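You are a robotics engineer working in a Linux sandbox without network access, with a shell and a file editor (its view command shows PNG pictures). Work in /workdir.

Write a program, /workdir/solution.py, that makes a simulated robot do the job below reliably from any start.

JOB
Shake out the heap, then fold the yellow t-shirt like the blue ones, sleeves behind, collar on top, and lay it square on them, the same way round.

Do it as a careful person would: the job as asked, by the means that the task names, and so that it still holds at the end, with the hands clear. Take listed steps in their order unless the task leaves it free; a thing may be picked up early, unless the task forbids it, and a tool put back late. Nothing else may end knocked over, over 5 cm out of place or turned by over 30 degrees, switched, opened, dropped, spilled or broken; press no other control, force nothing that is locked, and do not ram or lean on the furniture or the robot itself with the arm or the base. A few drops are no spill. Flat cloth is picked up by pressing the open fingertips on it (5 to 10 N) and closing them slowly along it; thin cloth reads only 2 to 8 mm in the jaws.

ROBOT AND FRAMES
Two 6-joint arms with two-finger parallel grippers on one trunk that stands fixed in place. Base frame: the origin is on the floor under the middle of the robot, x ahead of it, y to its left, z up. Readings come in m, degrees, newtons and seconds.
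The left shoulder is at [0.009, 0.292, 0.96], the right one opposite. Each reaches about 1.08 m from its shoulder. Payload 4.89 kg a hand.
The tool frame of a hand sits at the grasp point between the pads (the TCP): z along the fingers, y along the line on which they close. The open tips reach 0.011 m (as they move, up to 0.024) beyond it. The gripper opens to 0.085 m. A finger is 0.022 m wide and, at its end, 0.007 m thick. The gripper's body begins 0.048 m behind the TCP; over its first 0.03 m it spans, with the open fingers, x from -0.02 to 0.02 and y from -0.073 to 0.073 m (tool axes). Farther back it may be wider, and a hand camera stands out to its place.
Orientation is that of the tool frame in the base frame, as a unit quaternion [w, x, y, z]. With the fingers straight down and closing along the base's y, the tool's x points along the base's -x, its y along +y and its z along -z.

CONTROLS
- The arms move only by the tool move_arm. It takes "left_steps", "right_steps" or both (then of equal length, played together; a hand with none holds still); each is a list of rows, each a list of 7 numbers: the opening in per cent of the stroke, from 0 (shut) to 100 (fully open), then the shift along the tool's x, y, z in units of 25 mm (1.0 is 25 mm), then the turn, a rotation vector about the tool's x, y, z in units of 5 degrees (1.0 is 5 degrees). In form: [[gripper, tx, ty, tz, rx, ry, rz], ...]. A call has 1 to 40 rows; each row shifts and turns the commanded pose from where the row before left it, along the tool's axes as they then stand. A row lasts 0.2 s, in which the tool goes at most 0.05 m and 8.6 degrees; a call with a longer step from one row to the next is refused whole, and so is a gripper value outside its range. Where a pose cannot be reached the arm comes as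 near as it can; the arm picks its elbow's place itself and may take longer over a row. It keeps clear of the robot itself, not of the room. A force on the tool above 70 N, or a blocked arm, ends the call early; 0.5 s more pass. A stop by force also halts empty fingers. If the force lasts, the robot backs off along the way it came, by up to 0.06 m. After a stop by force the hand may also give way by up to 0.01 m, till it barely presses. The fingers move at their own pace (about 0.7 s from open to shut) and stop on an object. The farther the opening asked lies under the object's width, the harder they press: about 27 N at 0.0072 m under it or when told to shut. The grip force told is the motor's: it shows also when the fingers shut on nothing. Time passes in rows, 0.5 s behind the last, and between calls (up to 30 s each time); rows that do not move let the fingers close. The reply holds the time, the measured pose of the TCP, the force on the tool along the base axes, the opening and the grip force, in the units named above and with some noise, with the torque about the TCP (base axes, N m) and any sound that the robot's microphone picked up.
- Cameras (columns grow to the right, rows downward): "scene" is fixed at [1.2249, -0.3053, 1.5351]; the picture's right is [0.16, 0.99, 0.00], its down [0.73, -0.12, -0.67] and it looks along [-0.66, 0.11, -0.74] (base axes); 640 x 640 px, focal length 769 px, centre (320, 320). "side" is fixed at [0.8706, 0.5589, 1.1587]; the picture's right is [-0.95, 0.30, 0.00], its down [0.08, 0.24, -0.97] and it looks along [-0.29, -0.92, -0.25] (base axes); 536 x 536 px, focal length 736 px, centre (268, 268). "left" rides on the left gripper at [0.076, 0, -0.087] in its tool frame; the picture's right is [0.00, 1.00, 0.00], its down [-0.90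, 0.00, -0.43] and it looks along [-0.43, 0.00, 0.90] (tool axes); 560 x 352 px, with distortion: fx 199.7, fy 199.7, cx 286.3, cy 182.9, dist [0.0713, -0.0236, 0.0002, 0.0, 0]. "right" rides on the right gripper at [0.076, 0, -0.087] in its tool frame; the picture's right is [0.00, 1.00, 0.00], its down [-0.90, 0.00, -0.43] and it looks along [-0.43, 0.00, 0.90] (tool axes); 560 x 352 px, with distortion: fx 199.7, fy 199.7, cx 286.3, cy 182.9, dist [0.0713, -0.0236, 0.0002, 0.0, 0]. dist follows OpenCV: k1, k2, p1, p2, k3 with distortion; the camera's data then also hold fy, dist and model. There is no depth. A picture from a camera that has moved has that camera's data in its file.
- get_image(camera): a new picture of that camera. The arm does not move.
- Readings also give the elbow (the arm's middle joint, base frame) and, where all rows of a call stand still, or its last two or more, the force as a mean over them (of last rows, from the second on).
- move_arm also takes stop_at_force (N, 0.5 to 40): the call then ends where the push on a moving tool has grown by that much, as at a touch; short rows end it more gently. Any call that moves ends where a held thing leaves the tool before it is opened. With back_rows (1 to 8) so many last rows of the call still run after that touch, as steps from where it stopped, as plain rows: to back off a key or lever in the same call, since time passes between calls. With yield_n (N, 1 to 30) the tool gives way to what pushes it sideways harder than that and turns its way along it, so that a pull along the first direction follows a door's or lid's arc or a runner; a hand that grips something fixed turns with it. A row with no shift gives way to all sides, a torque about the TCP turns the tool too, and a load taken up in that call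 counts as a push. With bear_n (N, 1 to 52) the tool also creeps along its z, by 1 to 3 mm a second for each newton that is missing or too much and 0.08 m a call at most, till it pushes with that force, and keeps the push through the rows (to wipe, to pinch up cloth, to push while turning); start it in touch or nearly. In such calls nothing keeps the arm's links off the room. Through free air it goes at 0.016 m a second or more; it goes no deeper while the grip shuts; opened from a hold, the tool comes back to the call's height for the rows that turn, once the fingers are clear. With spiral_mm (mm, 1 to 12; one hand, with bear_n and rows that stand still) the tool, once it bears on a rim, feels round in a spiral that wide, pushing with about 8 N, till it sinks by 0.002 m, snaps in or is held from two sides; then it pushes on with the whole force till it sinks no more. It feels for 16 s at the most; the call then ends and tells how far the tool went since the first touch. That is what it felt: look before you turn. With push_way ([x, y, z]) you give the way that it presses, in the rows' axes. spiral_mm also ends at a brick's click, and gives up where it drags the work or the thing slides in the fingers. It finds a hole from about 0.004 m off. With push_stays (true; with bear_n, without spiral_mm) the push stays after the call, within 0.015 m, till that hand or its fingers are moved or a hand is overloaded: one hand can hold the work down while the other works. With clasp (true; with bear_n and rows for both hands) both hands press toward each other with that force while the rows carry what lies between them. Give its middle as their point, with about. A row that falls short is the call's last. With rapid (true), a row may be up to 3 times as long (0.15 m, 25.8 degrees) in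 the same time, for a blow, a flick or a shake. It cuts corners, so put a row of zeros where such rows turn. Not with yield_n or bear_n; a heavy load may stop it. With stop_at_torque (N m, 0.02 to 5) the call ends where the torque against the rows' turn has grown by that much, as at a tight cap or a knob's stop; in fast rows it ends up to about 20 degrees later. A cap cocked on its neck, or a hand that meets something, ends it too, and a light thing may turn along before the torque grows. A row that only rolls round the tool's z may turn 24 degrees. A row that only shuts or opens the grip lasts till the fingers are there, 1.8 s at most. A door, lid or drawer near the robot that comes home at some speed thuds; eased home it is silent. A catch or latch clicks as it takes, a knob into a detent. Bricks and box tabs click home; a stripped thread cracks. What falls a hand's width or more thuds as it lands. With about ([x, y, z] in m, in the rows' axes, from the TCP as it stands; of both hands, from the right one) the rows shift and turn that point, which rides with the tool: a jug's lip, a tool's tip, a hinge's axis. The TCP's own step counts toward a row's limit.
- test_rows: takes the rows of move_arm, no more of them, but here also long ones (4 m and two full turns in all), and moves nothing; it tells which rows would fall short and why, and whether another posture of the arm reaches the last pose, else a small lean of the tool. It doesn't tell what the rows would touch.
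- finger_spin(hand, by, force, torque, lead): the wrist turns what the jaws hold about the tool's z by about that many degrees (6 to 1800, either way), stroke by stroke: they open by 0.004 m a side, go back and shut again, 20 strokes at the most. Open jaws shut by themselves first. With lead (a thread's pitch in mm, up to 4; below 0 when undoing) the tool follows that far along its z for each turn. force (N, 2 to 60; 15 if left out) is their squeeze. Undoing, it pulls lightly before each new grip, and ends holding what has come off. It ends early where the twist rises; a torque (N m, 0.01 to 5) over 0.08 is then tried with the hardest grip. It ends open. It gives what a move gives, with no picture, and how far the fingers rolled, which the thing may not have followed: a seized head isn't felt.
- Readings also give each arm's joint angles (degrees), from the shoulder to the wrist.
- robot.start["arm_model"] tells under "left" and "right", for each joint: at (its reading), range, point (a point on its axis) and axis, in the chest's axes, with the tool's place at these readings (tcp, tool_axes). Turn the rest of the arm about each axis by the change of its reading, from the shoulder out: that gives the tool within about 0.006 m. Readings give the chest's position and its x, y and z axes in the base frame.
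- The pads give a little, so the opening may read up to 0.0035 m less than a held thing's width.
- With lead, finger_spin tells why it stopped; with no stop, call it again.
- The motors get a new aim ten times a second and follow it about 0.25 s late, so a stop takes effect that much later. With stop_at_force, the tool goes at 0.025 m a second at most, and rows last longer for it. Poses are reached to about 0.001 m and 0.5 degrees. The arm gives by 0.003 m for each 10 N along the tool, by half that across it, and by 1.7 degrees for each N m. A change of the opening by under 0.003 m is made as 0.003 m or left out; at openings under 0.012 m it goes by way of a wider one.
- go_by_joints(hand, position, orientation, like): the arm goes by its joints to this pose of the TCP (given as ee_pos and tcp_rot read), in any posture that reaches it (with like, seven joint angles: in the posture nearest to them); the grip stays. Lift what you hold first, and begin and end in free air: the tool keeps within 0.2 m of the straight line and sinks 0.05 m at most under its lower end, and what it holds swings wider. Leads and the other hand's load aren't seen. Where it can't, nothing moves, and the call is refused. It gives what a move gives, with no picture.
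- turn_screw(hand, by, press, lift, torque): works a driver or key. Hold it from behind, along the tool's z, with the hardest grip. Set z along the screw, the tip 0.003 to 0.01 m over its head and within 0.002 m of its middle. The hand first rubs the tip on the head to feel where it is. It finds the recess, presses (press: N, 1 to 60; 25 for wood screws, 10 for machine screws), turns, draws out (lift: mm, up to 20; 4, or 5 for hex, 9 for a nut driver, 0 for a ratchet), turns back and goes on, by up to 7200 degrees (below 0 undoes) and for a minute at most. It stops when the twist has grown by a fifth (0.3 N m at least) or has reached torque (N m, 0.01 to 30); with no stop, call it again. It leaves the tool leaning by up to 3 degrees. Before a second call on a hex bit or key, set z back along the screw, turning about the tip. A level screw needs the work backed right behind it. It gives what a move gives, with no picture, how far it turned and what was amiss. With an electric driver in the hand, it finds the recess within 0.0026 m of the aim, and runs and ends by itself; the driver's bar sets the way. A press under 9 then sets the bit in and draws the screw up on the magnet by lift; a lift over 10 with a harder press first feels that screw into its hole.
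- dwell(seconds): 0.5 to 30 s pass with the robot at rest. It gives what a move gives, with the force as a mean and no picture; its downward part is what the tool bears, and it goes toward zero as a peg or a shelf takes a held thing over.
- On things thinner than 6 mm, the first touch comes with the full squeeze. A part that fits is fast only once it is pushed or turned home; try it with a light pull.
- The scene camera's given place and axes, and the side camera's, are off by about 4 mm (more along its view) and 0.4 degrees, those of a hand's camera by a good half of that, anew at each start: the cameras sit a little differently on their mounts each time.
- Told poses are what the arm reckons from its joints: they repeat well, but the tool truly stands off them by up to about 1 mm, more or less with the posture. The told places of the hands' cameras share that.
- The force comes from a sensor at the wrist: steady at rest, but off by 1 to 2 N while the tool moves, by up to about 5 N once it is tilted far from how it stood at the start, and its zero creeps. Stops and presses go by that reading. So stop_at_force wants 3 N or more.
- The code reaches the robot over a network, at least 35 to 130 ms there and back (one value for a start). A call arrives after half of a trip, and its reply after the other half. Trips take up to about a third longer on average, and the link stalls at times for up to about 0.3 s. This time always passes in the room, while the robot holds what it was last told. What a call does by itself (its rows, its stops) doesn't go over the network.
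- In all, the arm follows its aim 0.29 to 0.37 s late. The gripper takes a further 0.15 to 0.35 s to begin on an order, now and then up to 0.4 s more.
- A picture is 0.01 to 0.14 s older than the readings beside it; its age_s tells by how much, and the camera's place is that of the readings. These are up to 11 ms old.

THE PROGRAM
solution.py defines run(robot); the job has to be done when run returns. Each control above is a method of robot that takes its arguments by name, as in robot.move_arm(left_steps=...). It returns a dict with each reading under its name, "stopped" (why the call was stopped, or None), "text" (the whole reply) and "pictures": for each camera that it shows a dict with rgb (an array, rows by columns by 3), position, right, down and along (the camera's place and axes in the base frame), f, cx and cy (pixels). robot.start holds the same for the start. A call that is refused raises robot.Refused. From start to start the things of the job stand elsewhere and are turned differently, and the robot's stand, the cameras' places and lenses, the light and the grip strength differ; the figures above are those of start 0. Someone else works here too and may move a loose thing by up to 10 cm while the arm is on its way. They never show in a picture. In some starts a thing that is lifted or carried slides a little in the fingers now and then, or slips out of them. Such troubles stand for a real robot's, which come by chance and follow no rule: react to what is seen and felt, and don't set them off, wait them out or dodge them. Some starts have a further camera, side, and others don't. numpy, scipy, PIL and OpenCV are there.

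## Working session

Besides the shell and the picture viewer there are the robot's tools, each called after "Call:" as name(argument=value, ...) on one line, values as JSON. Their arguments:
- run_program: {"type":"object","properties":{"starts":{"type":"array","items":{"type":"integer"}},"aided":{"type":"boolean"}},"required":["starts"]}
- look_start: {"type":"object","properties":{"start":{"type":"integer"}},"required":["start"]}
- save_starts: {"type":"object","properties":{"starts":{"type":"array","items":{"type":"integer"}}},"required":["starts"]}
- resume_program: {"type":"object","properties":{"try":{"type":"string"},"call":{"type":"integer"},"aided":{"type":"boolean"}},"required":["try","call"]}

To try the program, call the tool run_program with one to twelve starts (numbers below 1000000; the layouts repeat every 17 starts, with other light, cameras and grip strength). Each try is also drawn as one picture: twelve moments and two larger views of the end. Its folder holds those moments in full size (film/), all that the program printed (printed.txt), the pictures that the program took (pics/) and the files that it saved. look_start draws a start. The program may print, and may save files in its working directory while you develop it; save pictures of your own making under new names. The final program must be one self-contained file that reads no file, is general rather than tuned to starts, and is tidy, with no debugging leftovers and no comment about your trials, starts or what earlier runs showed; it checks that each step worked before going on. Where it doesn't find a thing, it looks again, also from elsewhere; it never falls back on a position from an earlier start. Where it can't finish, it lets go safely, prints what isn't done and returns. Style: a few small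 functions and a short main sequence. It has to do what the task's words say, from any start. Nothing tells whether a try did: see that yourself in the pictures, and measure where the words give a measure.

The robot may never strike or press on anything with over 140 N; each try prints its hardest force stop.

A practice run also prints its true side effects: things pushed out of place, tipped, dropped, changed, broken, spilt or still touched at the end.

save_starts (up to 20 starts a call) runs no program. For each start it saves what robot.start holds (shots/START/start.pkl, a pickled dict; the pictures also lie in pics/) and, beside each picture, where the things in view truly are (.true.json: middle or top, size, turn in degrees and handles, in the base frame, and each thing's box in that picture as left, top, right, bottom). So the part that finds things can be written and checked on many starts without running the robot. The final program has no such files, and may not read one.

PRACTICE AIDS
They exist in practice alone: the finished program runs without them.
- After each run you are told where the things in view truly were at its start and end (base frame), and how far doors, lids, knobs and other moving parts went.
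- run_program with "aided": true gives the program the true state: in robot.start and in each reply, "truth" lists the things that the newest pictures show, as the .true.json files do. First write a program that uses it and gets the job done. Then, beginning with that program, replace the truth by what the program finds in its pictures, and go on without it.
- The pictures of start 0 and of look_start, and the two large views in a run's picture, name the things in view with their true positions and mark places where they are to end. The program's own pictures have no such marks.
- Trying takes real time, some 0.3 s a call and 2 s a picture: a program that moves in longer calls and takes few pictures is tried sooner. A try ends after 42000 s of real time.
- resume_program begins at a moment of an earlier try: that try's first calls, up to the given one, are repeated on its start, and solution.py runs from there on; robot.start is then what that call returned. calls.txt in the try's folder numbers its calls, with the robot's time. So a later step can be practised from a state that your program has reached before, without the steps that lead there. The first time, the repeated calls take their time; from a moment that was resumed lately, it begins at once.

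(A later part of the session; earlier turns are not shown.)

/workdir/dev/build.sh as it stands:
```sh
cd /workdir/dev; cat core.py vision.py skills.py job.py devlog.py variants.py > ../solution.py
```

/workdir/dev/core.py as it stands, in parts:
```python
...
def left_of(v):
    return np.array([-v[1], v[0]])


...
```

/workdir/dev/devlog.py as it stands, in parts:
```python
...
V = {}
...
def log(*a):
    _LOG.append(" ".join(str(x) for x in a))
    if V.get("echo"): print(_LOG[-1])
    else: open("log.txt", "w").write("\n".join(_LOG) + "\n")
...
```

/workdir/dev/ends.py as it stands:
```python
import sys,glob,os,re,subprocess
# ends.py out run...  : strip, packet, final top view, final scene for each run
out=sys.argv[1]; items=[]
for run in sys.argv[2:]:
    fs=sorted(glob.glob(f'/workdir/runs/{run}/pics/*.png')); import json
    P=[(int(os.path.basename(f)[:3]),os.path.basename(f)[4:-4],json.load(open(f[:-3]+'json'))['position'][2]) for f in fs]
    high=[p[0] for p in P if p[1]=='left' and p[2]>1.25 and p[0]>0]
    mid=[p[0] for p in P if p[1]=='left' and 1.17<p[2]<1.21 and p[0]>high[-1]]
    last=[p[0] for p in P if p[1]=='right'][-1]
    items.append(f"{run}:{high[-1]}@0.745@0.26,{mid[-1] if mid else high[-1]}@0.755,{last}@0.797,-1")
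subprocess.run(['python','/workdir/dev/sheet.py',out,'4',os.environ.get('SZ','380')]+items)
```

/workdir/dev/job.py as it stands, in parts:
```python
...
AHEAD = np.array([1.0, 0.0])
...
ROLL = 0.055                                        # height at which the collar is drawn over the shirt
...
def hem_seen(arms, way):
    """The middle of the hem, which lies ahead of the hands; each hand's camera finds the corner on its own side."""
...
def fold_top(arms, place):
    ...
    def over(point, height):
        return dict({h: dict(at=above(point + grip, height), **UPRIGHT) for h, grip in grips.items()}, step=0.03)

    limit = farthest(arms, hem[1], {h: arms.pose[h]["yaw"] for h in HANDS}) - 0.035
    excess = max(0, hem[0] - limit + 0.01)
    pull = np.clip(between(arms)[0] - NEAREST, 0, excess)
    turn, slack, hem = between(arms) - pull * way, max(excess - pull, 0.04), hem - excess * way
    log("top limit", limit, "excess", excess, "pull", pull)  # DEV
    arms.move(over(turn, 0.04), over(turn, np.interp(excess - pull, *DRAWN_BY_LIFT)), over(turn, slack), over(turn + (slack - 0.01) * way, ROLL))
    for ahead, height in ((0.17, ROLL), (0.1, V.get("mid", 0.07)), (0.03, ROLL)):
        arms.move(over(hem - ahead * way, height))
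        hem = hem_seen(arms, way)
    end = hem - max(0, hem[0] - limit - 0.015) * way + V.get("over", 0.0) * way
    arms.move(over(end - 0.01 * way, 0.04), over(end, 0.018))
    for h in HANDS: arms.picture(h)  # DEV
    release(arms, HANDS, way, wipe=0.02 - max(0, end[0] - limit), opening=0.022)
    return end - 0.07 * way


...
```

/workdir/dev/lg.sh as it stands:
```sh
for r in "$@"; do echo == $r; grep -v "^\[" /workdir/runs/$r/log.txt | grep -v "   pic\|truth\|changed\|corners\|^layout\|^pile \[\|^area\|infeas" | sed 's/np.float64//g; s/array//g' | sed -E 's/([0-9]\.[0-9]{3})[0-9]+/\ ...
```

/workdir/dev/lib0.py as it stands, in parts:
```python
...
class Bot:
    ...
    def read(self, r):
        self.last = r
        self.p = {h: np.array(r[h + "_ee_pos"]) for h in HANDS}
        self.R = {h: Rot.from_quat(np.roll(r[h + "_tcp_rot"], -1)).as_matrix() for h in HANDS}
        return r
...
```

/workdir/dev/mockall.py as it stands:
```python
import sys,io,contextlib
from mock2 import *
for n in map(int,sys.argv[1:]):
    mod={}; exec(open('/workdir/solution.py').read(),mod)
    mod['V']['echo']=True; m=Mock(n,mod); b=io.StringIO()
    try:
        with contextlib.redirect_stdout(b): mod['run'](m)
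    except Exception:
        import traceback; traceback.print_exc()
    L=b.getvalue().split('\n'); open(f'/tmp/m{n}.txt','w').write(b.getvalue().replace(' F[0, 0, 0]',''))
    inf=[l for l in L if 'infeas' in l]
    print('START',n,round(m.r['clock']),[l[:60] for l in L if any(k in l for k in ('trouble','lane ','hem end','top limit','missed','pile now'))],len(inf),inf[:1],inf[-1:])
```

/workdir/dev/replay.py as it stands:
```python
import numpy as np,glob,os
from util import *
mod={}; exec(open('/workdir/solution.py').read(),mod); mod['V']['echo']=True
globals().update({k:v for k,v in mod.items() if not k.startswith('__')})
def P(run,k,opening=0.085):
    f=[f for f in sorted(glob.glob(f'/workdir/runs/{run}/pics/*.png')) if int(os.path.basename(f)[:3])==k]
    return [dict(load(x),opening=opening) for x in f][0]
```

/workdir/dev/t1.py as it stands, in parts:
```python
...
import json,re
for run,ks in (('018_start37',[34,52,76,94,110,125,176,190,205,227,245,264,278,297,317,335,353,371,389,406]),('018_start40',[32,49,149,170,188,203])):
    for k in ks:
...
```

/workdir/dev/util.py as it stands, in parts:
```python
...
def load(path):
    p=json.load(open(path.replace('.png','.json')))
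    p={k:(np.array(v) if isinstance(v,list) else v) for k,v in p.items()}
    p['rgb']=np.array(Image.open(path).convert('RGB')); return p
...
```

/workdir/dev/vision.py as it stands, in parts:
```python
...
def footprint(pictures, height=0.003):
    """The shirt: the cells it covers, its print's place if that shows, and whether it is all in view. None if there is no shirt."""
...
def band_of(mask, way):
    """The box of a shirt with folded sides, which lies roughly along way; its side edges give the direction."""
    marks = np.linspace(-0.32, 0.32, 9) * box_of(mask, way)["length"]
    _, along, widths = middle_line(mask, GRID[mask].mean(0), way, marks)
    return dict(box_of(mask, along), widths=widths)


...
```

```bash
cd /workdir/dev; cat > t2.py <<'E'
from replay import *
import json,re
class A:
    def __init__(s,run,k,mid): s.run,s.k,s.mid=run,k,mid
    def at(s,h): return np.r_[s.mid,0]
    def picture(s,h): return P(s.run,s.k+(h=='right'),0.004)
for d in sorted(glob.glob('/workdir/runs/018_start*')):
    run=os.path.basename(d); T=open(d+'/log.txt').read()
    if '\npacket' not in T: continue
    fs=sorted(glob.glob(d+'/pics/*.png'))
    Q=[(int(os.path.basename(f)[:3]),os.path.basename(f)[4:-4],json.load(open(f[:-3]+'json'))['position'][2]) for f in fs]
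    high=[p[0] for p in Q if p[1]=='left' and p[2]>1.25 and p[0]>0]
    low=[p[0] for p in Q if p[1]=='left' and p[0]>high[-1]][1:3]
    b=band_of(footprint([P(run,high[-1])])['mask'],AHEAD)
    old=re.findall(r'hem seen from \[(.*?)\] ends \[(.*?)\]\n   sides (\S+) (\S+)',T)
    print(run,'strip hem',b['middle']+b['length']/2*b['along'])
    for k,o in zip(low,old):
        mid=np.array(o[0].split(),float); e=np.array(o[1].split(),float)
        h=hem_seen(A(run,k,mid),b['along'])
        print('     old',(mid+e.mean()*b['along']+(float(o[2])+float(o[3]))/2*left_of(b['along'])).round(3),'new',h.round(3))
E
python t2.py 2>&1 | tr -d '\n' | sed 's/018_start/\n018_start/g; s/hem seen from [^c]*corners/\n    corners/g; s/  */ /g'
```

```text
018_start42 strip hem [0.79986543 0.46014231]
 corners [[ 0.18832079 0.08966099] [ 0.19616361 -0.07872468]] middle [0.71713331 0.46447086] old [0.714 0.464] new [0.717 0.464]
 corners [[ 0.09323861 0.08714563] [ 0.10304997 -0.08502079]] middle [0.71211571 0.46459558] old [0.71 0.464] new [0.712 0.465]
018_start45 strip hem [0.79503386 0.34709151]
 corners [[ 0.17339772 0.08578169] [ 0.16255925 -0.09295612]] middle [0.75300751 0.34176509] old [0.751 0.342] new [0.753 0.342]
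 corners [[ 0.10346508 0.08901084] [ 0.09294514 -0.08985438]] middle [0.74916872 0.34170649] old [0.748 0.342] new [0.749 0.342]
018_start48 strip hem [0.7922188 0.42360765]
 corners [[ 0.175816 0.0756606 ] [ 0.15753331 -0.10214291]] middle [0.75211271 0.40860459] old [0.758 0.409] new [0.752 0.409]
 corners [[ 0.09756099 0.08936133] [ 0.08299204 -0.09072185]] middle [0.74820878 0.40756209] old [0.752 0.408] new [0.748 0.408]
018_start51 strip hem [0.79052983 0.20006921]
 corners [[ 0.17835717 0.093476 ] [ 0.16768308 -0.08484346]] middle [0.75805218 0.20474535] old [0.754 0.206] new [0.758 0.205]
 corners [[ 0.10540556 0.0878498 ] [ 0.09676774 -0.09048782]] middle [0.75507051 0.20476334] old [0.753 0.206] new [0.755 0.205]
018_start52 strip hem [0.79943918 0.4965437 ]
 corners [[ 0.18560564 0.08389861] [ 0.18460927 -0.09031836]] middle [0.64913376 0.48975202] old [0.645 0.491] new [0.649 0.49 ]
 corners [[ 0.09973233 0.08869555] [ 0.10064993 -0.08786344]] middle [0.64615928 0.49055997] old [0.645 0.489] new [0.646 0.491]
018_start56 strip hem [0.7796161 0.5155177]Traceback (most recent call last): File "/workdir/dev/t2.py", line 19, in <module> h=hem_seen(A(run,k,mid),b['along']) File "<string>", line 806, in hem_seen File "/workdir/dev/t2.py", line 6, in picture def picture(s,h): return P(s.run,s.k+(h=='right'),0.004) ~^^^^^^^^^^^^^^^^^^^^^^^^^^^^^^ File "/workdir/dev/replay.py", line 7, in P return [dict(load(x),opening=opening) for x in f][0] ~~~~~~~~~~~~~~~~~~~~~~~~~~~~~~~~~~~~~~~~~~^^^IndexError: list index out of range
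```

```bash
cd /workdir/dev; sed -i "s/    def picture(s,h): return P(s.run,s.k+(h=='right'),0.004)/    def picture(s,h): return P(s.run,s.k if h=='left' else min(q[0] for q in Q if q[0]>s.k),0.004)/" t2.py; python t2.py 2>&1 | tr -d '\n' | sed 's/018_start/\n018_start/g; s/hem seen from [^c]*corners/\n    corners/g; s/  */ /g' | tail -16; python mockall.py 0 1 2 3 4 5 6 7 8 9 10 11 12 13 14 15 16 2>&1 | tail -20; cat mock2.py | head -80
```

```text
 corners [[ 0.09973233 0.08869555] [ 0.10064993 -0.08786344]] middle [0.64615928 0.49055997] old [0.645 0.489] new [0.646 0.491]
018_start56 strip hem [0.7796161 0.5155177]
 corners [[ 0.18832235 0.08111716] [ 0.17955721 -0.08547163]] middle [0.63950527 0.50182175] old [0.643 0.503] new [0.64 0.502]
 corners [[ 0.09530569 0.08471027] [ 0.0902013 -0.08586516]] middle [0.63549198 0.50198421] old [0.636 0.502] new [0.635 0.502]
018_start60 strip hem [0.78863552 0.44257147]
 corners [[ 0.173297 0.08957651] [ 0.17736015 -0.10317188]] middle [0.74045122 0.43378479] old [0.741 0.434] new [0.74 0.434]
 corners [[ 0.09339277 0.09748407] [ 0.09355845 -0.09585116]] middle [0.73432384 0.43338685] old [0.736 0.432] new [0.734 0.433]
018_start63 strip hem [0.75254687 0.54142256]
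 corners [[ 0.19217356 0.07804916] [ 0.16280592 -0.09222925]] middle [0.60187688 0.54264622] old [0.601 0.548] new [0.602 0.543]
 corners [[ 0.10718515 0.08012239] [ 0.10041445 -0.09394163]] middle [0.60529701 0.54067653] old [0.601 0.541] new [0.605 0.541]
018_start64 strip hem [0.79667079 0.32836187]
 corners [[ 0.17728655 0.07441015] [ 0.17265872 -0.09570865]] middle [0.76001681 0.3171033 ] old [0.756 0.317] new [0.76 0.317]
 corners [[ 0.09635606 0.08675846] [ 0.09971097 -0.08729156]] middle [0.75403375 0.31715504] old [0.752 0.318] new [0.754 0.317]
018_start67 strip hem [0.71711098 0.53651042]
 corners [[ 0.18333426 0.09683679] [ 0.16875661 -0.09000171]] middle [0.6010772 0.54229587] old [0.597 0.543] new [0.601 0.542]
 corners [[ 0.10730826 0.09315202] [ 0.09496414 -0.09373329]] middle [0.59810169 0.54234213] old [0.596 0.543] new [0.598 0.542]START 0 161 ['hem end 0.755 0', 'top limit 0.765 excess 0.03000001525878903 pull 0.0300000152', 'pile now (array([-0.001,  0.   ]), np.float64(-0.01573181152'] 0 [] []
START 1 161 ['hem end 0.755 0', 'top limit 0.6449999999999999 excess 0.14386045117871527 pull', 'pile now (array([-0.001, -0.   ]), np.float64(-0.04866433143'] 2 ["   infeasible 0.0008 {'left': array([0.781, 0.647, 0.748]), 'right': array([0.781, 0.365, 0.748])}"] ["   infeasible 0.0008 {'left': array([0.781, 0.647, 0.748]), 'right': array([0.781, 0.365, 0.748])}"]
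START 2 159 ['hem end 0.755 0', 'top limit 0.765 excess 0.025884106960028956 pull 0.025884106', 'pile now (array([-0.001,  0.   ]), np.float64(-0.10742378234'] 0 [] []
START 3 160 ['hem end 0.755 0', 'top limit 0.755 excess 0.035869719262131665 pull 0.035869719', 'pile now (array([-0.001, -0.   ]), np.float64(0.093412399291'] 0 [] []
START 4 158 ['hem end 0.755 0', 'top limit 0.765 excess 0.02987404673248594 pull 0.0298740467', 'pile now (array([-0.001, -0.   ]), np.float64(-0.11156463623'] 0 [] []
START 5 163 ['hem end 0.755 0', 'top limit 0.6449999999999999 excess 0.14600000715255745 pull', 'pile now (array([-0.001, -0.   ]), np.float64(-0.00262832641'] 2 ["   infeasible 0.0009 {'left': array([0.781, 0.654, 0.748]), 'right': array([0.781, 0.371, 0.748])}"] ["   infeasible 0.0009 {'left': array([0.781, 0.654, 0.748]), 'right': array([0.781, 0.371, 0.748])}"]
START 6 159 ['hem end 0.755 0', 'top limit 0.745 excess 0.04600000715255736 pull 0.0429999999', 'pile now (array([-0.001, -0.   ]), np.float64(-0.01670980453'] 0 [] []
START 7 161 ['hem end 0.755 0', 'top limit 0.765 excess 0.03000001525878903 pull 0.0300000152', 'pile now (array([-0.001,  0.   ]), np.float64(0.042457580566'] 0 [] []
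START 8 160 ['hem end 0.755 0', 'top limit 0.705 excess 0.08600000715255739 pull 0.0402304655', 'pile now (array([-0.001,  0.   ]), np.float64(0.040351867675'] 0 [] []
START 9 160 ['hem end 0.755 0', 'top limit 0.755 excess 0.03600000715255735 pull 0.0360000071', 'pile now (array([-0.001, -0.   ]), np.float64(-0.21189880371'] 0 [] []
START 10 160 ['hem end 0.755 0', 'top limit 0.765 excess 0.03000001525878903 pull 0.0300000152', 'pile now (array([-0.001,  0.   ]), np.float64(-0.09449768066'] 0 [] []
START 11 157 ['hem end 0.755 0', 'top limit 0.765 excess 0.029874046342630793 pull 0.029874046', 'pile now (array([-0.001,  0.   ]), np.float64(-0.11677694320'] 0 [] []
START 12 166 ['hem end 0.71 0', 'top limit 0.5949999999999999 excess 0.14788221086516906 pull', 'pile now (array([-0.001, -0.   ]), np.float64(0.019811630249'] 0 [] []
START 13 158 ['hem end 0.755 0', 'top limit 0.765 excess 0.03000001525878903 pull 0.0300000152', 'pile now (array([-0.002, -0.   ]), np.float64(-0.0), 0.21599'] 0 [] []
START 14 160 ['hem end 0.755 0', 'top limit 0.765 excess 0.025884090685908683 pull 0.025884090', 'pile now (array([-0.001,  0.   ]), np.float64(0.072631835937'] 0 [] []
START 15 161 ['hem end 0.755 0', 'top limit 0.765 excess 0.03000001525878903 pull 0.0300000152', 'pile now (array([-0.001, -0.   ]), np.float64(0.048880934715'] 0 [] []
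START 16 168 ['hem end 0.7 0', 'top limit 0.5849999999999999 excess 0.15188511762697277 pull', 'pile now (array([-0.001, -0.   ]), np.float64(0.217878341674'] 14 ["   infeasible 0.0034 {'left': array([0.606, 0.707, 0.742]), 'right': array([0.607, 0.421, 0.745])}"] ["   infeasible 0.0003 {'left': array([0.703, 0.702, 0.748]), 'right': array([0.703, 0.419, 0.748])}"]
"""offline dry run with flat decals for the cloth"""
import pickle, json, sys, time, numpy as np, cv2
from scipy.spatial.transform import Rotation as Rot
class Refused(Exception): pass
HALF=np.array([(0,.16),(.25,.16),(.25,.2),(.32,.205),(.38,.15),(.43,.06),(.415,0)])
FLAT=np.vstack([HALF,HALF[-2::-1]*[1,-1]])
FLOP=np.array([(0,.16),(.22,.16),(.24,.22),(.29,.22),(.29,-.22),(.24,-.22),(.22,-.16),(0,-.16)])
class Mock:
    Refused=Refused
    def __init__(s,n,mod):
        s.start=pickle.load(open(f'/workdir/shots/{n}/start.pkl','rb')); s.mod=mod
        seen={}
        for c in ['scene','left','right','side']:
            for th in json.load(open(f'/workdir/shots/{n}/pics/000_{c}.true.json'))['things']: seen[(th['name'],tuple(th['centre']))]=th
        s.th=list(seen.values()); s.r=dict(s.start); s.r['pictures']={}
        y=s.th[0]; c=np.array(y['centre'][:2]); oc=np.array(y['own_corners'])[:,:2]
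        d=(oc[2]-oc[3])/np.linalg.norm(oc[2]-oc[3]); n_=np.array([-d[1],d[0]]); A=oc[2]+.025*d; B=oc[3]-.025*d
        s.poly=np.array([A,A-.06*d+.06*n_,A-.1*d+.09*n_,B+.1*d+.09*n_,B+.06*d+.06*n_,B,B+.06*d-.06*n_,B+.1*d-.09*n_,A-.1*d-.09*n_,A-.06*d-.06*n_]); s.releases=0
        s.pile=[t for t in s.th if 'blue' in t['name']][0]; s.collar=None
    def move_arm(s,left_steps=None,right_steps=None,rapid=False,**kw):
        r=dict(s.r); r['stopped']=None; rel=False
        for h,rows in (('left',left_steps),('right',right_steps)):
            if not rows: continue
            assert len(rows)<=40
            p=np.array(r[h+'_ee_pos']); R=Rot.from_quat(np.roll(r[h+'_tcp_rot'],-1)).as_matrix()
            taut='stop_at_force' in kw and np.linalg.norm(np.array(s.r['left_ee_pos'])-s.r['right_ee_pos'])>0.36
            if taut: rows=rows[:1]; r['stopped']='force'
            r[h+'_ft_force']=[0,(-3 if h=='left' else 3)*int(taut),0]
            for i,row in enumerate(rows):
                k=3 if rapid else 1
                assert np.linalg.norm(row[1:4])<=2*k and np.linalg.norm(row[4:])*5<=8.6*k and 0<=row[0]<=100,row
                p=p+R@np.array(row[1:4])*0.025; R=R@Rot.from_rotvec(np.array(row[4:])*5,degrees=True).as_matrix()
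            if r[h+'_width']<0.005 and rows[-1][0]>10: rel=True
            r[h+'_width']=max(0.004,rows[-1][0]*0.00085)
            r[h+'_ee_pos']=p.tolist(); r[h+'_tcp_rot']=np.roll(Rot.from_matrix(R).as_quat(),1).tolist(); n=len(rows)
        if rel: s.released((np.array(s.r['left_ee_pos'])+s.r['right_ee_pos'])[:2]/2)
        if s.releases==6 and r['left_width']<0.005 and r['left_ee_pos'][2]>0.94 and not rel: s.poly[:,0]=np.minimum(s.poly[:,0],r['left_ee_pos'][0]+0.21)
        r['clock']+=0.2*n+0.6; s.r=r; return r
    def released(s,m):
        s.releases+=1
        if s.releases==1: s.poly=FLOP*[-1,1]+m+[0.25,0]
        if s.releases==2: s.origin=m+[0.026,0]; s.poly=FLAT*[-1,1]+s.origin
        if s.releases in (3,4,5,6):
            k=-1 if s.releases<5 else 1; v=(s.poly[:,1]-s.origin[1])*k; s.poly[:,1]=s.origin[1]+k*np.minimum(v,np.where((s.poly[:,0]>s.origin[0]-0.1)&(s.releases%2==1),0.15,0.09))
        if s.releases==7:
            x=s.poly[:,0].max() if s.mod['V'].get('way')!='A' else s.poly[:,0].max()-0.21
            s.poly=np.array([(x,.09),(x-.22,.09),(x-.22,-.09),(x,-.09)])+[0,s.origin[1]]; s.z=0.75
        if s.releases==8:
            a=np.radians(s.pile['yaw']+90); M=np.array([[np.cos(a),np.sin(a)],[-np.sin(a),np.cos(a)]])
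            s.poly=np.array([(-.03,.09),(.19,.09),(.19,-.09),(-.03,-.09)])@M+m; s.z=0.797
    def get_image(s,camera):
        if camera not in('left','right'): return dict(s.r,pictures={camera:s.start['pictures'][camera]})
        p=np.array(s.r[camera+'_ee_pos']); R=Rot.from_quat(np.roll(s.r[camera+'_tcp_rot'],-1)).as_matrix()
        pic=dict(s.start['pictures'][camera],position=p+R@[.076,0,-.087],right=R@[0,1,0],down=R@[-.9023,0,-.4311],along=R@[-.4311,0,.9023])
        im=np.full((352,560,3),(130,150,155),np.uint8)
        from util import project
        def draw(poly,z,col):
            pts=np.vstack([np.linspace(a,b,20) for a,b in zip(poly,np.roll(poly,-1,0))])
            u,v=project(pic,np.c_[pts,np.full(len(pts),z)])
            ok=u>-9e3
            if ok.sum()>2: cv2.fillPoly(im,[np.rint(np.c_[u,v][ok]*16).astype(np.int32)],col,cv2.LINE_AA,4)
        a=np.radians(s.pile['yaw']+90); M=np.array([[np.cos(a),np.sin(a)],[-np.sin(a),np.cos(a)]])
        draw(np.array([(-.112,-.088),(.10,-.088),(.10,.088),(-.112,.088)])@M+s.pile['centre'][:2],.782,(60,125,185))
        draw(np.array([(.05,-.04),(.06,-.04),(.06,.04),(.05,.04)])@M+s.pile['centre'][:2],.782,(40,95,150))
        if not (s.releases==7 and s.r['left_width']<0.005): draw(s.poly,getattr(s,'z',.742),(220,170,50))
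        if s.releases>=7 and s.r['left_width']>0.005: draw(s.poly.mean(0)+np.array([(0,0),(.03,0),(.03,.03),(0,.03)]),s.z,(230,70,50))
        pic['rgb']=im
        return dict(pictures={camera:pic})
if __name__=='__main__':
    for n in sys.argv[1:]:
        mod={}; exec(open('/workdir/solution.py').read(),mod)
        if 'V' in mod: mod['V']['echo']=True
        t=time.time(); m=Mock(int(n),mod); print('START',n); mod['run'](m); print('END clock',round(m.r['clock']),'cpu',round(time.time()-t,1))
```

```bash
cd /workdir/dev; python - <<'E'
def sub(path, a, b):
    s=open(path).read(); assert s.count(a)==1,(path,a,s.count(a)); open(path,'w').write(s.replace(a,b))
sub('job.py','(0.03, ROLL)):','(V.get("last_ahead", 0.03), V.get("last", ROLL))):')
sub('job.py','over(end - 0.01 * way, 0.04), over(end, 0.018))','over(end - 0.01 * way, V.get("down", 0.04)), over(end, V.get("low", 0.018)))')
E
cat > variants.py <<'E'
HIGH=dict(mid=0.095,last=0.09,last_ahead=0.04,down=0.055)
VARIANTS={12:HIGH,5:HIGH,14:HIGH,6:HIGH,13:HIGH,8:HIGH}
RESUME={}
E
bash build.sh; python mockall.py 12 5 2 | cut -c1-200; python -c "
import random; random.seed(5)
print([17*random.randrange(60,50000)+L for L in (12,5,14,6,13,8,16,1,9,3,2,4)])"
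```

```text
START 12 166 ['hem end 0.71 0', 'top limit 0.5949999999999999 excess 0.14788221086516906 pull', 'pile now (array([-0.001, -0.   ]), np.float64(0.019811630249'] 0 [] []
START 5 163 ['hem end 0.755 0', 'top limit 0.6449999999999999 excess 0.14600000715255745 pull', 'pile now (array([-0.001, -0.   ]), np.float64(-0.00262832641'] 2 ["   infeasible 0.0009 {'left': array(
START 2 159 ['hem end 0.755 0', 'top limit 0.765 excess 0.025884106960028956 pull 0.025884106', 'pile now (array([-0.001,  0.   ]), np.float64(-0.10742378234'] 0 [] []
[695006, 285605, 827455, 400458, 770266, 825341, 727463, 591533, 33329, 519778, 278479, 724051]
```

Call:
run_program(starts=[695006,285605,827455,400458,770266,825341,727463,591533,33329,519778,278479,724051], aided=true)

```text
start 695006: the program ran to its end; ended at 209 s after 124 calls; force stops 0; side effects: none; picture: runs/019_start695006/film.png
truly, at the start (base frame, m): small yellow t-shirt middle [0.717, 0.096, 0.772], its own corners (two of the hem, then the upper outer ends) [[0.643, 0.066, 0.741], [0.709, 0.097, 0.741], [0.795, 0.018, 0.741], [0.64, 0.151, 0.741]], the middle of its top edge [0.804, 0.101, 0.745], 20% lying open; folded blue t-shirt middle [0.518, 0.242, 0.771], turned -70.0 degrees; folded blue t-shirt middle [0.521, 0.236, 0.75], turned -73.0 degrees
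truly, at the end (base frame, m): small yellow t-shirt middle [0.506, 0.234, 0.795], its own corners (two of the hem, then the upper outer ends) [[0.567, 0.282, 0.791], [0.606, 0.192, 0.787], [0.583, 0.255, 0.789], [0.484, 0.313, 0.798]], the middle of its top edge [0.608, 0.281, 0.783], 30% lying open; folded blue t-shirt middle [0.518, 0.242, 0.771], turned -70.0 degrees; folded blue t-shirt middle [0.521, 0.236, 0.75], turned -73.0 degrees
off [-0.006 -0.007] size 0.225 0.212 fill 0.879
Not done neatly: the shirt lies folded on the pile, its edges within 2.5 cm and its size within 3.4 cm of the pile's.

start 285605: the program ran to its end; ended at 201 s after 128 calls; force stops 0; side effects: none; picture: runs/019_start285605/film.png
truly, at the start (base frame, m): small yellow t-shirt middle [0.799, 0.076, 0.772], its own corners (two of the hem, then the upper outer ends) [[0.725, 0.048, 0.741], [0.792, 0.077, 0.741], [0.875, -0.004, 0.741], [0.724, 0.133, 0.741]], the middle of its top edge [0.886, 0.079, 0.745], 21% lying open; folded blue t-shirt middle [0.503, 0.166, 0.771], turned -59.0 degrees; folded blue t-shirt middle [0.505, 0.155, 0.75], turned -61.0 degrees
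truly, at the end (base frame, m): small yellow t-shirt middle [0.497, 0.166, 0.795], its own corners (two of the hem, then the upper outer ends) [[0.551, 0.223, 0.79], [0.566, 0.174, 0.792], [0.552, 0.132, 0.805], [0.528, 0.205, 0.8]], the middle of its top edge [0.599, 0.226, 0.781], 27% lying open; folded blue t-shirt middle [0.503, 0.166, 0.771], turned -59.0 degrees; folded blue t-shirt middle [0.505, 0.155, 0.75], turned -61.0 degrees
off [0.004 0.007] size 0.224 0.172 fill 0.95
Done: the shirt lies folded on the pile, its edges within 1.1 cm and its size within 1.4 cm of the pile's.

start 827455: the program ran to its end; ended at 206 s after 123 calls; force stops 0; side effects: none; picture: runs/019_start827455/film.png
truly, at the start (base frame, m): small yellow t-shirt middle [0.742, 0.003, 0.772], its own corners (two of the hem, then the upper outer ends) [[0.667, 0.029, 0.741], [0.737, 0.009, 0.741], [0.752, -0.107, 0.741], [0.72, 0.095, 0.741]], the middle of its top edge [0.812, -0.049, 0.745], 21% lying open; folded blue t-shirt middle [0.469, 0.05, 0.771], turned -111.0 degrees; folded blue t-shirt middle [0.464, 0.046, 0.75], turned -114.0 degrees
truly, at the end (base frame, m): small yellow t-shirt middle [0.466, 0.057, 0.796], its own corners (two of the hem, then the upper outer ends) [[0.549, 0.052, 0.808], [0.539, -0.002, 0.8], [0.508, 0.094, 0.811], [0.44, 0.033, 0.796]], the middle of its top edge [0.571, 0.03, 0.788], 27% lying open; folded blue t-shirt middle [0.469, 0.05, 0.771], turned -111.0 degrees; folded blue t-shirt middle [0.464, 0.046, 0.75], turned -114.0 degrees
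off [0.004 0.01 ] size 0.215 0.187 fill 0.938
Done: the shirt lies folded on the pile, its edges within 1.3 cm and its size within 0.6 cm of the pile's.

start 400458: the program ran to its end; ended at 191 s after 123 calls; force stops 0; side effects: none; picture: runs/019_start400458/film.png
truly, at the start (base frame, m): small yellow t-shirt middle [0.821, 0.125, 0.772], its own corners (two of the hem, then the upper outer ends) [[0.743, 0.116, 0.741], [0.815, 0.129, 0.741], [0.877, 0.03, 0.741], [0.762, 0.199, 0.741]], the middle of its top edge [0.906, 0.108, 0.745], 20% lying open; folded blue t-shirt middle [0.511, 0.086, 0.771], turned -82.0 degrees; folded blue t-shirt middle [0.513, 0.082, 0.75], turned -85.0 degrees
truly, at the end (base frame, m): small yellow t-shirt middle [0.498, 0.084, 0.795], its own corners (two of the hem, then the upper outer ends) [[0.586, 0.12, 0.791], [0.595, 0.069, 0.791], [0.539, 0.074, 0.791], [0.451, 0.104, 0.802]], the middle of its top edge [0.605, 0.111, 0.784], 26% lying open; folded blue t-shirt middle [0.511, 0.086, 0.771], turned -82.0 degrees; folded blue t-shirt middle [0.513, 0.082, 0.75], turned -85.0 degrees
off [0. 0.] size 0.224 0.181 fill 0.918
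Done: the shirt lies folded on the pile, its edges within 0.6 cm and its size within 1.2 cm of the pile's.

start 770266: the program ran to its end; ended at 185 s after 123 calls; force stops 0; side effects: none; picture: runs/019_start770266/film.png
truly, at the start (base frame, m): small yellow t-shirt middle [0.762, 0.063, 0.772], its own corners (two of the hem, then the upper outer ends) [[0.683, 0.068, 0.741], [0.756, 0.067, 0.741], [0.799, -0.041, 0.741], [0.718, 0.146, 0.741]], the middle of its top edge [0.842, 0.029, 0.745], 20% lying open; folded blue t-shirt middle [0.444, -0.026, 0.771], turned -90.0 degrees; folded blue t-shirt middle [0.442, -0.035, 0.75], turned -92.0 degrees
truly, at the end (base frame, m): small yellow t-shirt middle [0.437, -0.032, 0.793], its own corners (two of the hem, then the upper outer ends) [[0.538, 0.022, 0.789], [0.522, -0.095, 0.796], [0.449, -0.046, 0.802], [0.445, -0.014, 0.794]], the middle of its top edge [0.549, -0.036, 0.783], 30% lying open; folded blue t-shirt middle [0.444, -0.026, 0.771], turned -90.0 degrees; folded blue t-shirt middle [0.442, -0.035, 0.75], turned -92.0 degrees
off [ 0.001 -0.007] size 0.22 0.208 fill 0.916
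Not done neatly: the shirt lies folded on the pile, its edges within 2.0 cm and its size within 2.6 cm of the pile's.

start 825341: the program ran to its end; ended at 212 s after 135 calls; force stops 0; side effects: none; picture: runs/019_start825341/film.png
truly, at the start (base frame, m): small yellow t-shirt middle [0.743, 0.08, 0.772], its own corners (two of the hem, then the upper outer ends) [[0.664, 0.084, 0.741], [0.737, 0.084, 0.741], [0.781, -0.024, 0.741], [0.697, 0.162, 0.741]], the middle of its top edge [0.824, 0.048, 0.745], 21% lying open; folded blue t-shirt middle [0.526, 0.113, 0.771], turned -96.0 degrees; folded blue t-shirt middle [0.523, 0.1, 0.75], turned -98.0 degrees
truly, at the end (base frame, m): small yellow t-shirt middle [0.52, 0.119, 0.795], its own corners (two of the hem, then the upper outer ends) [[0.605, 0.136, 0.793], [0.583, 0.072, 0.79], [0.528, 0.128, 0.8], [0.547, 0.14, 0.791]], the middle of its top edge [0.633, 0.108, 0.783], 28% lying open; folded blue t-shirt middle [0.526, 0.113, 0.771], turned -96.0 degrees; folded blue t-shirt middle [0.523, 0.1, 0.75], turned -98.0 degrees
off [0.004 0.005] size 0.224 0.194 fill 0.915
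Done: the shirt lies folded on the pile, its edges within 1.2 cm and its size within 1.3 cm of the pile's.

start 727463: the program ran to its end; ended at 171 s after 111 calls; force stops 0; side effects: none; picture: runs/019_start727463/film.png
truly, at the start (base frame, m): small yellow t-shirt middle [0.824, 0.18, 0.772], its own corners (two of the hem, then the upper outer ends) [[0.748, 0.157, 0.741], [0.816, 0.182, 0.741], [0.894, 0.095, 0.741], [0.753, 0.242, 0.741]], the middle of its top edge [0.911, 0.176, 0.745], 21% lying open; folded blue t-shirt middle [0.56, 0.264, 0.771], turned -68.0 degrees; folded blue t-shirt middle [0.562, 0.257, 0.75], turned -71.0 degrees
truly, at the end (base frame, m): small yellow t-shirt middle [0.395, 0.493, 0.751], its own corners (two of the hem, then the upper outer ends) [[0.585, 0.594, 0.768], [0.594, 0.515, 0.758], [0.282, 0.512, 0.763], [0.296, 0.583, 0.741]], the middle of its top edge [0.261, 0.482, 0.766], 45% lying open
A step failed: the sides are not folded in evenly.

start 591533: the program ran to its end; ended at 219 s after 146 calls; force stops 0; side effects: none; picture: runs/019_start591533/film.png
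truly, at the start (base frame, m): small yellow t-shirt middle [0.815, 0.093, 0.772], its own corners (two of the hem, then the upper outer ends) [[0.737, 0.081, 0.741], [0.808, 0.096, 0.741], [0.874, 0.0, 0.741], [0.753, 0.165, 0.741]], the middle of its top edge [0.901, 0.079, 0.745], 21% lying open; folded blue t-shirt middle [0.577, 0.184, 0.771], turned -88.0 degrees; folded blue t-shirt middle [0.576, 0.176, 0.75], turned -91.0 degrees
truly, at the end (base frame, m): small yellow t-shirt middle [0.58, 0.178, 0.794], its own corners (two of the hem, then the upper outer ends) [[0.689, 0.234, 0.792], [0.677, 0.15, 0.796], [0.625, 0.146, 0.797], [0.574, 0.19, 0.794]], the middle of its top edge [0.684, 0.177, 0.789], 27% lying open; folded blue t-shirt middle [0.577, 0.184, 0.771], turned -88.0 degrees; folded blue t-shirt middle [0.576, 0.176, 0.75], turned -91.0 degrees
off [ 0.011 -0.002] size 0.214 0.188 fill 0.937
Done: the shirt lies folded on the pile, its edges within 1.1 cm and its size within 0.9 cm of the pile's.

start 33329: the program ran to its end; ended at 195 s after 125 calls; force stops 0; side effects: none; picture: runs/019_start33329/film.png
truly, at the start (base frame, m): small yellow t-shirt middle [0.676, -0.035, 0.772], its own corners (two of the hem, then the upper outer ends) [[0.6, -0.057, 0.741], [0.668, -0.033, 0.741], [0.746, -0.121, 0.741], [0.606, 0.028, 0.741]], the middle of its top edge [0.763, -0.039, 0.745], 21% lying open; folded blue t-shirt middle [0.381, 0.062, 0.771], turned -66.0 degrees; folded blue t-shirt middle [0.383, 0.053, 0.75], turned -69.0 degrees
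truly, at the end (base frame, m): small yellow t-shirt middle [0.36, 0.058, 0.793], its own corners (two of the hem, then the upper outer ends) [[0.416, 0.122, 0.789], [0.459, 0.02, 0.789], [0.378, 0.103, 0.802], [0.37, 0.048, 0.795]], the middle of its top edge [0.462, 0.125, 0.783], 31% lying open; folded blue t-shirt middle [0.381, 0.062, 0.771], turned -66.0 degrees; folded blue t-shirt middle [0.383, 0.053, 0.75], turned -69.0 degrees; green napkin middle [0.685, 0.914, 0.761], its own corners [[0.649, 0.925, 0.741], [0.584, 0.853, 0.741], [0.756, 0.764, 0.741], [0.759, 1.008, 0.741]], 33% lying open
off [-0.005  0.   ] size 0.228 0.205 fill 0.913
Done: the shirt lies folded on the pile, its edges within 1.3 cm and its size within 2.4 cm of the pile's.

start 519778: the program ran to its end; ended at 192 s after 129 calls; force stops 0; side effects: none; picture: runs/019_start519778/film.png
truly, at the start (base frame, m): small yellow t-shirt middle [0.758, -0.036, 0.772], its own corners (two of the hem, then the upper outer ends) [[0.679, -0.041, 0.741], [0.751, -0.032, 0.741], [0.808, -0.134, 0.741], [0.702, 0.041, 0.741]], the middle of its top edge [0.842, -0.058, 0.745], 20% lying open; folded blue t-shirt middle [0.497, 0.073, 0.771], turned -74.0 degrees; folded blue t-shirt middle [0.499, 0.07, 0.75], turned -77.0 degrees
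truly, at the end (base frame, m): small yellow t-shirt middle [0.481, 0.065, 0.795], its own corners (two of the hem, then the upper outer ends) [[0.571, 0.146, 0.796], [0.6, 0.028, 0.789], [0.491, 0.084, 0.797], [0.463, 0.095, 0.796]], the middle of its top edge [0.582, 0.097, 0.792], 29% lying open; folded blue t-shirt middle [0.497, 0.073, 0.771], turned -74.0 degrees; folded blue t-shirt middle [0.499, 0.07, 0.75], turned -77.0 degrees
off [-0.007 -0.004] size 0.214 0.199 fill 0.946
Done: the shirt lies folded on the pile, its edges within 1.4 cm and its size within 2.0 cm of the pile's.

start 278479: the program ran to its end; ended at 211 s after 133 calls; force stops 0; side effects: none; picture: runs/019_start278479/film.png
truly, at the start (base frame, m): small yellow t-shirt middle [0.677, -0.077, 0.772], its own corners (two of the hem, then the upper outer ends) [[0.599, -0.091, 0.741], [0.67, -0.074, 0.741], [0.738, -0.168, 0.741], [0.613, -0.007, 0.741]], the middle of its top edge [0.763, -0.088, 0.745], 20% lying open; folded blue t-shirt middle [0.432, 0.054, 0.771], turned -69.0 degrees; folded blue t-shirt middle [0.435, 0.048, 0.75], turned -72.0 degrees
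truly, at the end (base frame, m): small yellow t-shirt middle [0.432, 0.051, 0.794], its own corners (two of the hem, then the upper outer ends) [[0.518, 0.145, 0.795], [0.541, 0.055, 0.788], [0.427, 0.084, 0.814], [0.439, 0.075, 0.795]], the middle of its top edge [0.526, 0.085, 0.788], 28% lying open; folded blue t-shirt middle [0.432, 0.054, 0.771], turned -69.0 degrees; folded blue t-shirt middle [0.435, 0.048, 0.75], turned -72.0 degrees; green napkin middle [0.685, 0.914, 0.761], its own corners [[0.649, 0.925, 0.741], [0.584, 0.853, 0.741], [0.756, 0.764, 0.741], [0.759, 1.008, 0.741]], 33% lying open
off [ 0.008 -0.002] size 0.21 0.192 fill 0.952
Done: the shirt lies folded on the pile, its edges within 1.0 cm and its size within 1.3 cm of the pile's.

start 724051: the program ran to its end; ended at 197 s after 127 calls; force stops 0; side effects: none; picture: runs/019_start724051/film.png
truly, at the start (base frame, m): small yellow t-shirt middle [0.762, -0.004, 0.772], its own corners (two of the hem, then the upper outer ends) [[0.683, 0.005, 0.741], [0.756, 0.0, 0.741], [0.793, -0.11, 0.741], [0.721, 0.081, 0.741]], the middle of its top edge [0.84, -0.042, 0.745], 20% lying open; folded blue t-shirt middle [0.469, -0.022, 0.771], turned -80.0 degrees; folded blue t-shirt middle [0.471, -0.024, 0.75], turned -83.0 degrees
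truly, at the end (base frame, m): small yellow t-shirt middle [0.466, -0.023, 0.795], its own corners (two of the hem, then the upper outer ends) [[0.561, 0.02, 0.795], [0.58, -0.04, 0.793], [0.496, 0.005, 0.807], [0.445, 0.01, 0.805]], the middle of its top edge [0.566, -0.01, 0.796], 28% lying open; folded blue t-shirt middle [0.469, -0.022, 0.771], turned -81.0 degrees; folded blue t-shirt middle [0.471, -0.024, 0.75], turned -83.0 degrees
off [ 0.006 -0.006] size 0.219 0.199 fill 0.904
Done: the shirt lies folded on the pile, its edges within 1.5 cm and its size within 2.0 cm of the pile's.
```

```bash
cd /workdir/dev; bash lg.sh $(cd ../runs; ls -d 019_*) | grep -v "^wall\|^flat\|^pile now\|^hem seen\|^ \[" | cut -c1-260; python packets.py 019
```

```text
== 019_start278479
hem end 0.755 0
-1/0.3:0.136 -1/0.022:0.037 -1/0.38:0.002 -1/0.3:-0.003 -1/0.022:-0.016 1/0.3:0.117 1/0.022:0.020 1/0.38:-0.004 1/0.3:-0.000 1/0.022:-0.004 
band {'middle': ([0.567, 0.43 ]), 'along': ([0.999, 0.035]), 'length': (0.436), 'width': (0.180), 'widths': ([0.172, 0.174, 0.176, 0.178, 0.182, 0.182, 0.182, 0.182, 0.18 ])}
top limit 0.755 excess 0.039 pull 0.039
packet {'middle': ([0.703, 0.437]), 'along': ([0.981, 0.192]), 'length': (0.208), 'width': (0.190), 'widths': ([0.192, 0.198, 0.198, 0.2 , 0.2 , 0.198, 0.198, 0.196, 0.19 ])} [([0.705, 0.406])]
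== 019_start285605
hem end 0.755 0
-1/0.3:0.126 -1/0.022:0.059 -1/0.38:-0.002 -1/0.3:-0.001 -1/0.022:0.003 1/0.3:0.108 1/0.022:0.060 1/0.38:-0.009 1/0.3:-0.011 1/0.022:-0.005 
band {'middle': ([0.575, 0.495]), 'along': ([0.997, 0.073]), 'length': (0.438), 'width': (0.166), 'widths': ([0.16 , 0.162, 0.162, 0.162, 0.164, 0.166, 0.166, 0.17 , 0.17 ])}
top limit 0.644 excess 0.158 pull 0.054
packet {'middle': ([0.569, 0.487]), 'along': ([0.998, 0.064]), 'length': (0.224), 'width': (0.165), 'widths': ([0.164, 0.166, 0.168, 0.17 , 0.168, 0.168, 0.166, 0.164, 0.162])} [([0.574, 0.458])]
== 019_start33329
hem end 0.755 0
-1/0.3:0.150 -1/0.022:0.025 -1/0.38:0.002 -1/0.3:0.007 -1/0.022:-0.005 1/0.3:0.131 1/0.022:0.061 1/0.38:-0.001 1/0.3:0.001 1/0.022:0.000 
band {'middle': ([0.582, 0.428]), 'along': ([1. , 0.017]), 'length': (0.432), 'width': (0.185), 'widths': ([0.174, 0.178, 0.178, 0.182, 0.184, 0.188, 0.188, 0.188, 0.182])}
top limit 0.755 excess 0.052 pull 0.052
packet {'middle': ([0.697, 0.414]), 'along': ([0.995, 0.096]), 'length': (0.222), 'width': (0.199), 'widths': ([0.2 , 0.202, 0.202, 0.204, 0.204, 0.204, 0.202, 0.198, 0.192])} [([0.704, 0.397])]
== 019_start400458
hem end 0.755 0
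-1/0.3:0.110 -1/0.022:0.062 -1/0.38:-0.007 -1/0.3:-0.004 -1/0.022:0.001 1/0.3:0.127 1/0.022:0.059 1/0.38:-0.007 1/0.3:-0.003 1/0.022:0.005 
band {'middle': ([0.579, 0.434]), 'along': ([0.999, 0.049]), 'length': (0.438), 'width': (0.180), 'widths': ([0.17 , 0.172, 0.172, 0.172, 0.176, 0.18 , 0.182, 0.184, 0.182])}
top limit 0.735 excess 0.072 pull 0.055
packet {'middle': ([0.67 , 0.422]), 'along': ([0.999, 0.043]), 'length': (0.221), 'width': (0.180), 'widths': ([0.178, 0.182, 0.184, 0.184, 0.184, 0.182, 0.18 , 0.178, 0.176])} [([0.677, 0.386])]
== 019_start519778
hem end 0.755 0
-1/0.3:0.125 -1/0.022:0.046 -1/0.38:-0.002 -1/0.3:-0.000 -1/0.022:-0.013 1/0.3:0.109 1/0.022:0.065 1/0.38:0.006 1/0.3:0.005 1/0.022:0.002 
band {'middle': ([0.566, 0.434]), 'along': ([1. , 0.017]), 'length': (0.433), 'width': (0.185), 'widths': ([0.18 , 0.182, 0.182, 0.184, 0.184, 0.186, 0.188, 0.19 , 0.188])}
top limit 0.745 excess 0.048 pull 0.048
packet {'middle': ([0.7 , 0.421]), 'along': ([0.99 , 0.138]), 'length': (0.228), 'width': (0.197), 'widths': ([0.194, 0.2 , 0.206, 0.204, 0.202, 0.2 , 0.194, 0.188, 0.178])} [([0.7 , 0.387])]
== 019_start591533
hem end 0.755 0
-1/0.3:0.115 -1/0.022:0.063 -1/0.38:-0.000 -1/0.3:-0.004 -1/0.022:-0.011 1/0.3:0.119 1/0.022:0.044 1/0.38:-0.014 1/0.3:-0.009 1/0.022:0.003 
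band {'middle': ([0.579, 0.496]), 'along': ([0.995, 0.1 ]), 'length': (0.438), 'width': (0.178), 'widths': ([0.166, 0.168, 0.168, 0.17 , 0.172, 0.178, 0.182, 0.184, 0.18 ])}
top limit 0.634 excess 0.171 pull 0.054
packet {'middle': ([0.567, 0.489]), 'along': ([0.997, 0.08 ]), 'length': (0.219), 'width': (0.185), 'widths': ([0.184, 0.186, 0.188, 0.19 , 0.19 , 0.188, 0.184, 0.18 , 0.178])} [([0.563, 0.457])]
== 019_start695006
hem end 0.7 0
-1/0.3:0.135 -1/0.022:0.060 -1/0.38:0.002 -1/0.3:-0.000 -1/0.022:-0.007 1/0.3:0.120 1/0.022:0.058 1/0.38:0.001 1/0.3:0.000 1/0.022:-0.000 
band {'middle': ([0.511, 0.554]), 'along': ([ 1. , -0.013]), 'length': (0.435), 'width': (0.177), 'widths': ([0.178, 0.176, 0.176, 0.174, 0.174, 0.178, 0.178, 0.178, 0.178])}
top limit 0.584 excess 0.153 pull 0.0
packet {'middle': ([0.528, 0.547]), 'along': ([0.996, 0.092]), 'length': (0.229), 'width': (0.181), 'widths': ([0.182, 0.184, 0.186, 0.186, 0.184, 0.182, 0.18 , 0.178, 0.17 ])} [([0.536, 0.514])]
== 019_start724051
hem end 0.755 0
-1/0.3:0.152 -1/0.022:0.058 -1/0.38:-0.002 -1/0.3:-0.002 -1/0.022:0.002 1/0.3:0.116 1/0.022:0.060 1/0.38:-0.002 1/0.3:-0.001 1/0.022:0.002 
band {'middle': ([0.573, 0.33 ]), 'along': ([1. , 0.023]), 'length': (0.437), 'width': (0.180), 'widths': ([0.174, 0.174, 0.174, 0.176, 0.178, 0.18 , 0.182, 0.182, 0.178])}
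top limit 0.765 excess 0.036 pull 0.036
packet {'middle': ([0.695, 0.322]), 'along': ([0.995, 0.097]), 'length': (0.220), 'width': (0.179), 'widths': ([0.18 , 0.182, 0.182, 0.184, 0.182, 0.182, 0.182, 0.18 , 0.18 ])} [([0.685, 0.286])]
== 019_start727463
hem end 0.7 0
-1/0.3:0.121 -1/0.022:0.062 -1/0.38:0.003 -1/0.3:-0.000 -1/0.022:-0.008 1/0.3:0.128 1/0.022:0.034 1/0.38:0.005 1/0.3:0.007 1/0.022:-0.004 
band {'middle': ([0.509, 0.556]), 'along': ([1. , 0.025]), 'length': (0.437), 'width': (0.187), 'widths': ([0.182, 0.186, 0.184, 0.186, 0.188, 0.19 , 0.19 , 0.188, 0.182])}
top limit 0.554 excess 0.182 pull 0.0
missed the cloth slipped out of the fingers
band {'middle': ([0.42 , 0.503]), 'along': ([0.982, 0.191]), 'length': (0.374), 'width': (0.208), 'widths': ([0.196, 0.194, 0.198, 0.208, 0.21 , 0.212, 0.21 , 0.208, 0.204])}
trouble the sides are not folded in evenly
== 019_start770266
hem end 0.755 0
-1/0.3:0.131 -1/0.022:0.020 -1/0.38:0.009 -1/0.3:0.007 -1/0.022:-0.011 1/0.3:0.121 1/0.022:0.018 1/0.38:0.000 1/0.3:0.000 1/0.022:0.018 
band {'middle': ([0.565, 0.323]), 'along': ([0.997, 0.073]), 'length': (0.439), 'width': (0.189), 'widths': ([0.178, 0.178, 0.18 , 0.18 , 0.184, 0.188, 0.19 , 0.192, 0.194])}
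top limit 0.765 excess 0.029 pull 0.029
packet {'middle': ([0.678, 0.329]), 'along': ([0.999, 0.05 ]), 'length': (0.223), 'width': (0.207), 'widths': ([0.196, 0.2 , 0.202, 0.204, 0.208, 0.21 , 0.21 , 0.212, 0.212])} [([0.676, 0.295])]
== 019_start825341
hem end 0.755 0
-1/0.3:0.131 -1/0.022:0.062 -1/0.38:-0.006 -1/0.3:-0.001 -1/0.022:-0.004 1/0.3:0.122 1/0.022:0.044 1/0.38:-0.001 1/0.3:-0.005 1/0.022:0.002 
band {'middle': ([0.572, 0.443]), 'along': ([0.999, 0.035]), 'length': (0.436), 'width': (0.180), 'widths': ([0.168, 0.168, 0.172, 0.178, 0.182, 0.18 , 0.184, 0.184, 0.18 ])}
top limit 0.705 excess 0.095 pull 0.056
packet {'middle': ([0.627, 0.443]), 'along': ([0.998, 0.068]), 'length': (0.224), 'width': (0.180), 'widths': ([0.182, 0.182, 0.182, 0.182, 0.18 , 0.178, 0.178, 0.176, 0.172])} [([0.634, 0.422])]
== 019_start827455
hem end 0.755 0
-1/0.3:0.151 -1/0.022:0.068 -1/0.38:0.003 -1/0.3:-0.001 -1/0.022:-0.007 1/0.3:0.138 1/0.022:0.054 1/0.38:0.002 1/0.3:-0.000 1/0.022:0.000 
band {'middle': ([0.574, 0.42 ]), 'along': ([1. , 0.005]), 'length': (0.434), 'width': (0.177), 'widths': ([0.178, 0.178, 0.176, 0.174, 0.178, 0.178, 0.178, 0.178, 0.178])}
top limit 0.765 excess 0.036 pull 0.036
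packet {'middle': ([0.675, 0.409]), 'along': ([1. , 0.026]), 'length': (0.218), 'width': (0.178), 'widths': ([0.176, 0.178, 0.18 , 0.18 , 0.18 , 0.18 , 0.178, 0.176, 0.176])} [([0.672, 0.38 ])]
019_start278479 L 2 y0.43 strip   2.0 hem  -5.7 top  -0.4 w0.180 | packet  11.1 fold  13.5 foldside -0.014 w0.191 | final w0.194 fold-axis   4.1 | grips ['5.1', '6.7'] ['-88', '92'] [0.04, 0.04]
019_start285605 L 5 y0.49 strip   4.2 hem   7.1 top   4.0 w0.166 | packet   3.7 fold   3.7 foldside -0.006 w0.166 | final w0.193 fold-axis   7.1 | grips ['4.0', '6.8'] ['-86', '94'] [0.16, 0.05]
019_start33329 L 9 y0.43 strip   1.0 hem  -0.7 top   0.0 w0.185 | packet   5.5 fold  10.5 foldside -0.024 w0.200 | final w0.221 fold-axis  13.9 | grips ['7.7', '5.6'] ['-89', '91'] [0.05, 0.05]
019_start400458 L 6 y0.43 strip   2.8 hem   4.3 top   0.2 w0.180 | packet   2.5 fold   7.8 foldside -0.015 w0.181 | final w0.181 fold-axis   4.0 | grips ['3.6', '4.3'] ['-87', '93'] [0.07, 0.06]
019_start519778 L 3 y0.43 strip   1.0 hem  -4.1 top  -2.4 w0.186 | packet   7.9 fold  14.7 foldside -0.029 w0.198 | final w0.201 fold-axis   6.1 | grips ['4.4', '6.5'] ['-89', '101'] [0.05, 0.05]
019_start591533 L 1 y0.50 strip   5.7 hem   4.5 top   3.2 w0.179 | packet   4.6 fold   5.9 foldside -0.004 w0.185 | final w0.187 fold-axis  -1.3 | grips ['3.3', '6.8'] ['-84', '96'] [0.17, 0.05]
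019_start695006 L12 y0.55 strip  -0.7 hem  -2.5 top  -3.9 w0.177 | packet   5.3 fold   9.5 foldside -0.019 w0.182 | final w0.212 fold-axis  13.7 | grips ['5.1', '3.9'] ['-91', '129'] [0.15, 0.0]
019_start724051 L 4 y0.33 strip   1.3 hem   2.8 top   1.6 w0.180 | packet   5.6 fold   6.4 foldside -0.019 w0.180 | final w0.199 fold-axis   4.9 | grips ['3.8', '4.5'] ['-89', '91'] [0.04, 0.04]
019_start770266 L13 y0.32 strip   4.2 hem   1.2 top   1.4 w0.190 | packet   2.8 fold   3.5 foldside -0.000 w0.207 | final w0.207 fold-axis  -0.4 | grips ['3.6', '3.2'] ['-76', '94'] [0.03, 0.03]
019_start825341 L 8 y0.44 strip   2.0 hem   3.3 top   0.3 w0.180 | packet   3.9 fold   5.6 foldside -0.006 w0.180 | final w0.193 fold-axis  -6.6 | grips ['4.5', '5.3'] ['-88', '92'] [0.1, 0.06]
019_start827455 L14 y0.42 strip   0.3 hem  -1.9 top  -1.4 w0.178 | packet   1.5 fold   5.0 foldside -0.013 w0.178 | final w0.189 fold-axis  -1.5 | grips ['2.8', '4.5'] ['-90', '90'] [0.04, 0.04]
```

```bash
cd /workdir/dev; SZ=370 python ends.py /tmp/e1.png 019_start695006 019_start770266 019_start33329 019_start724051
```

```text
(no output)
```

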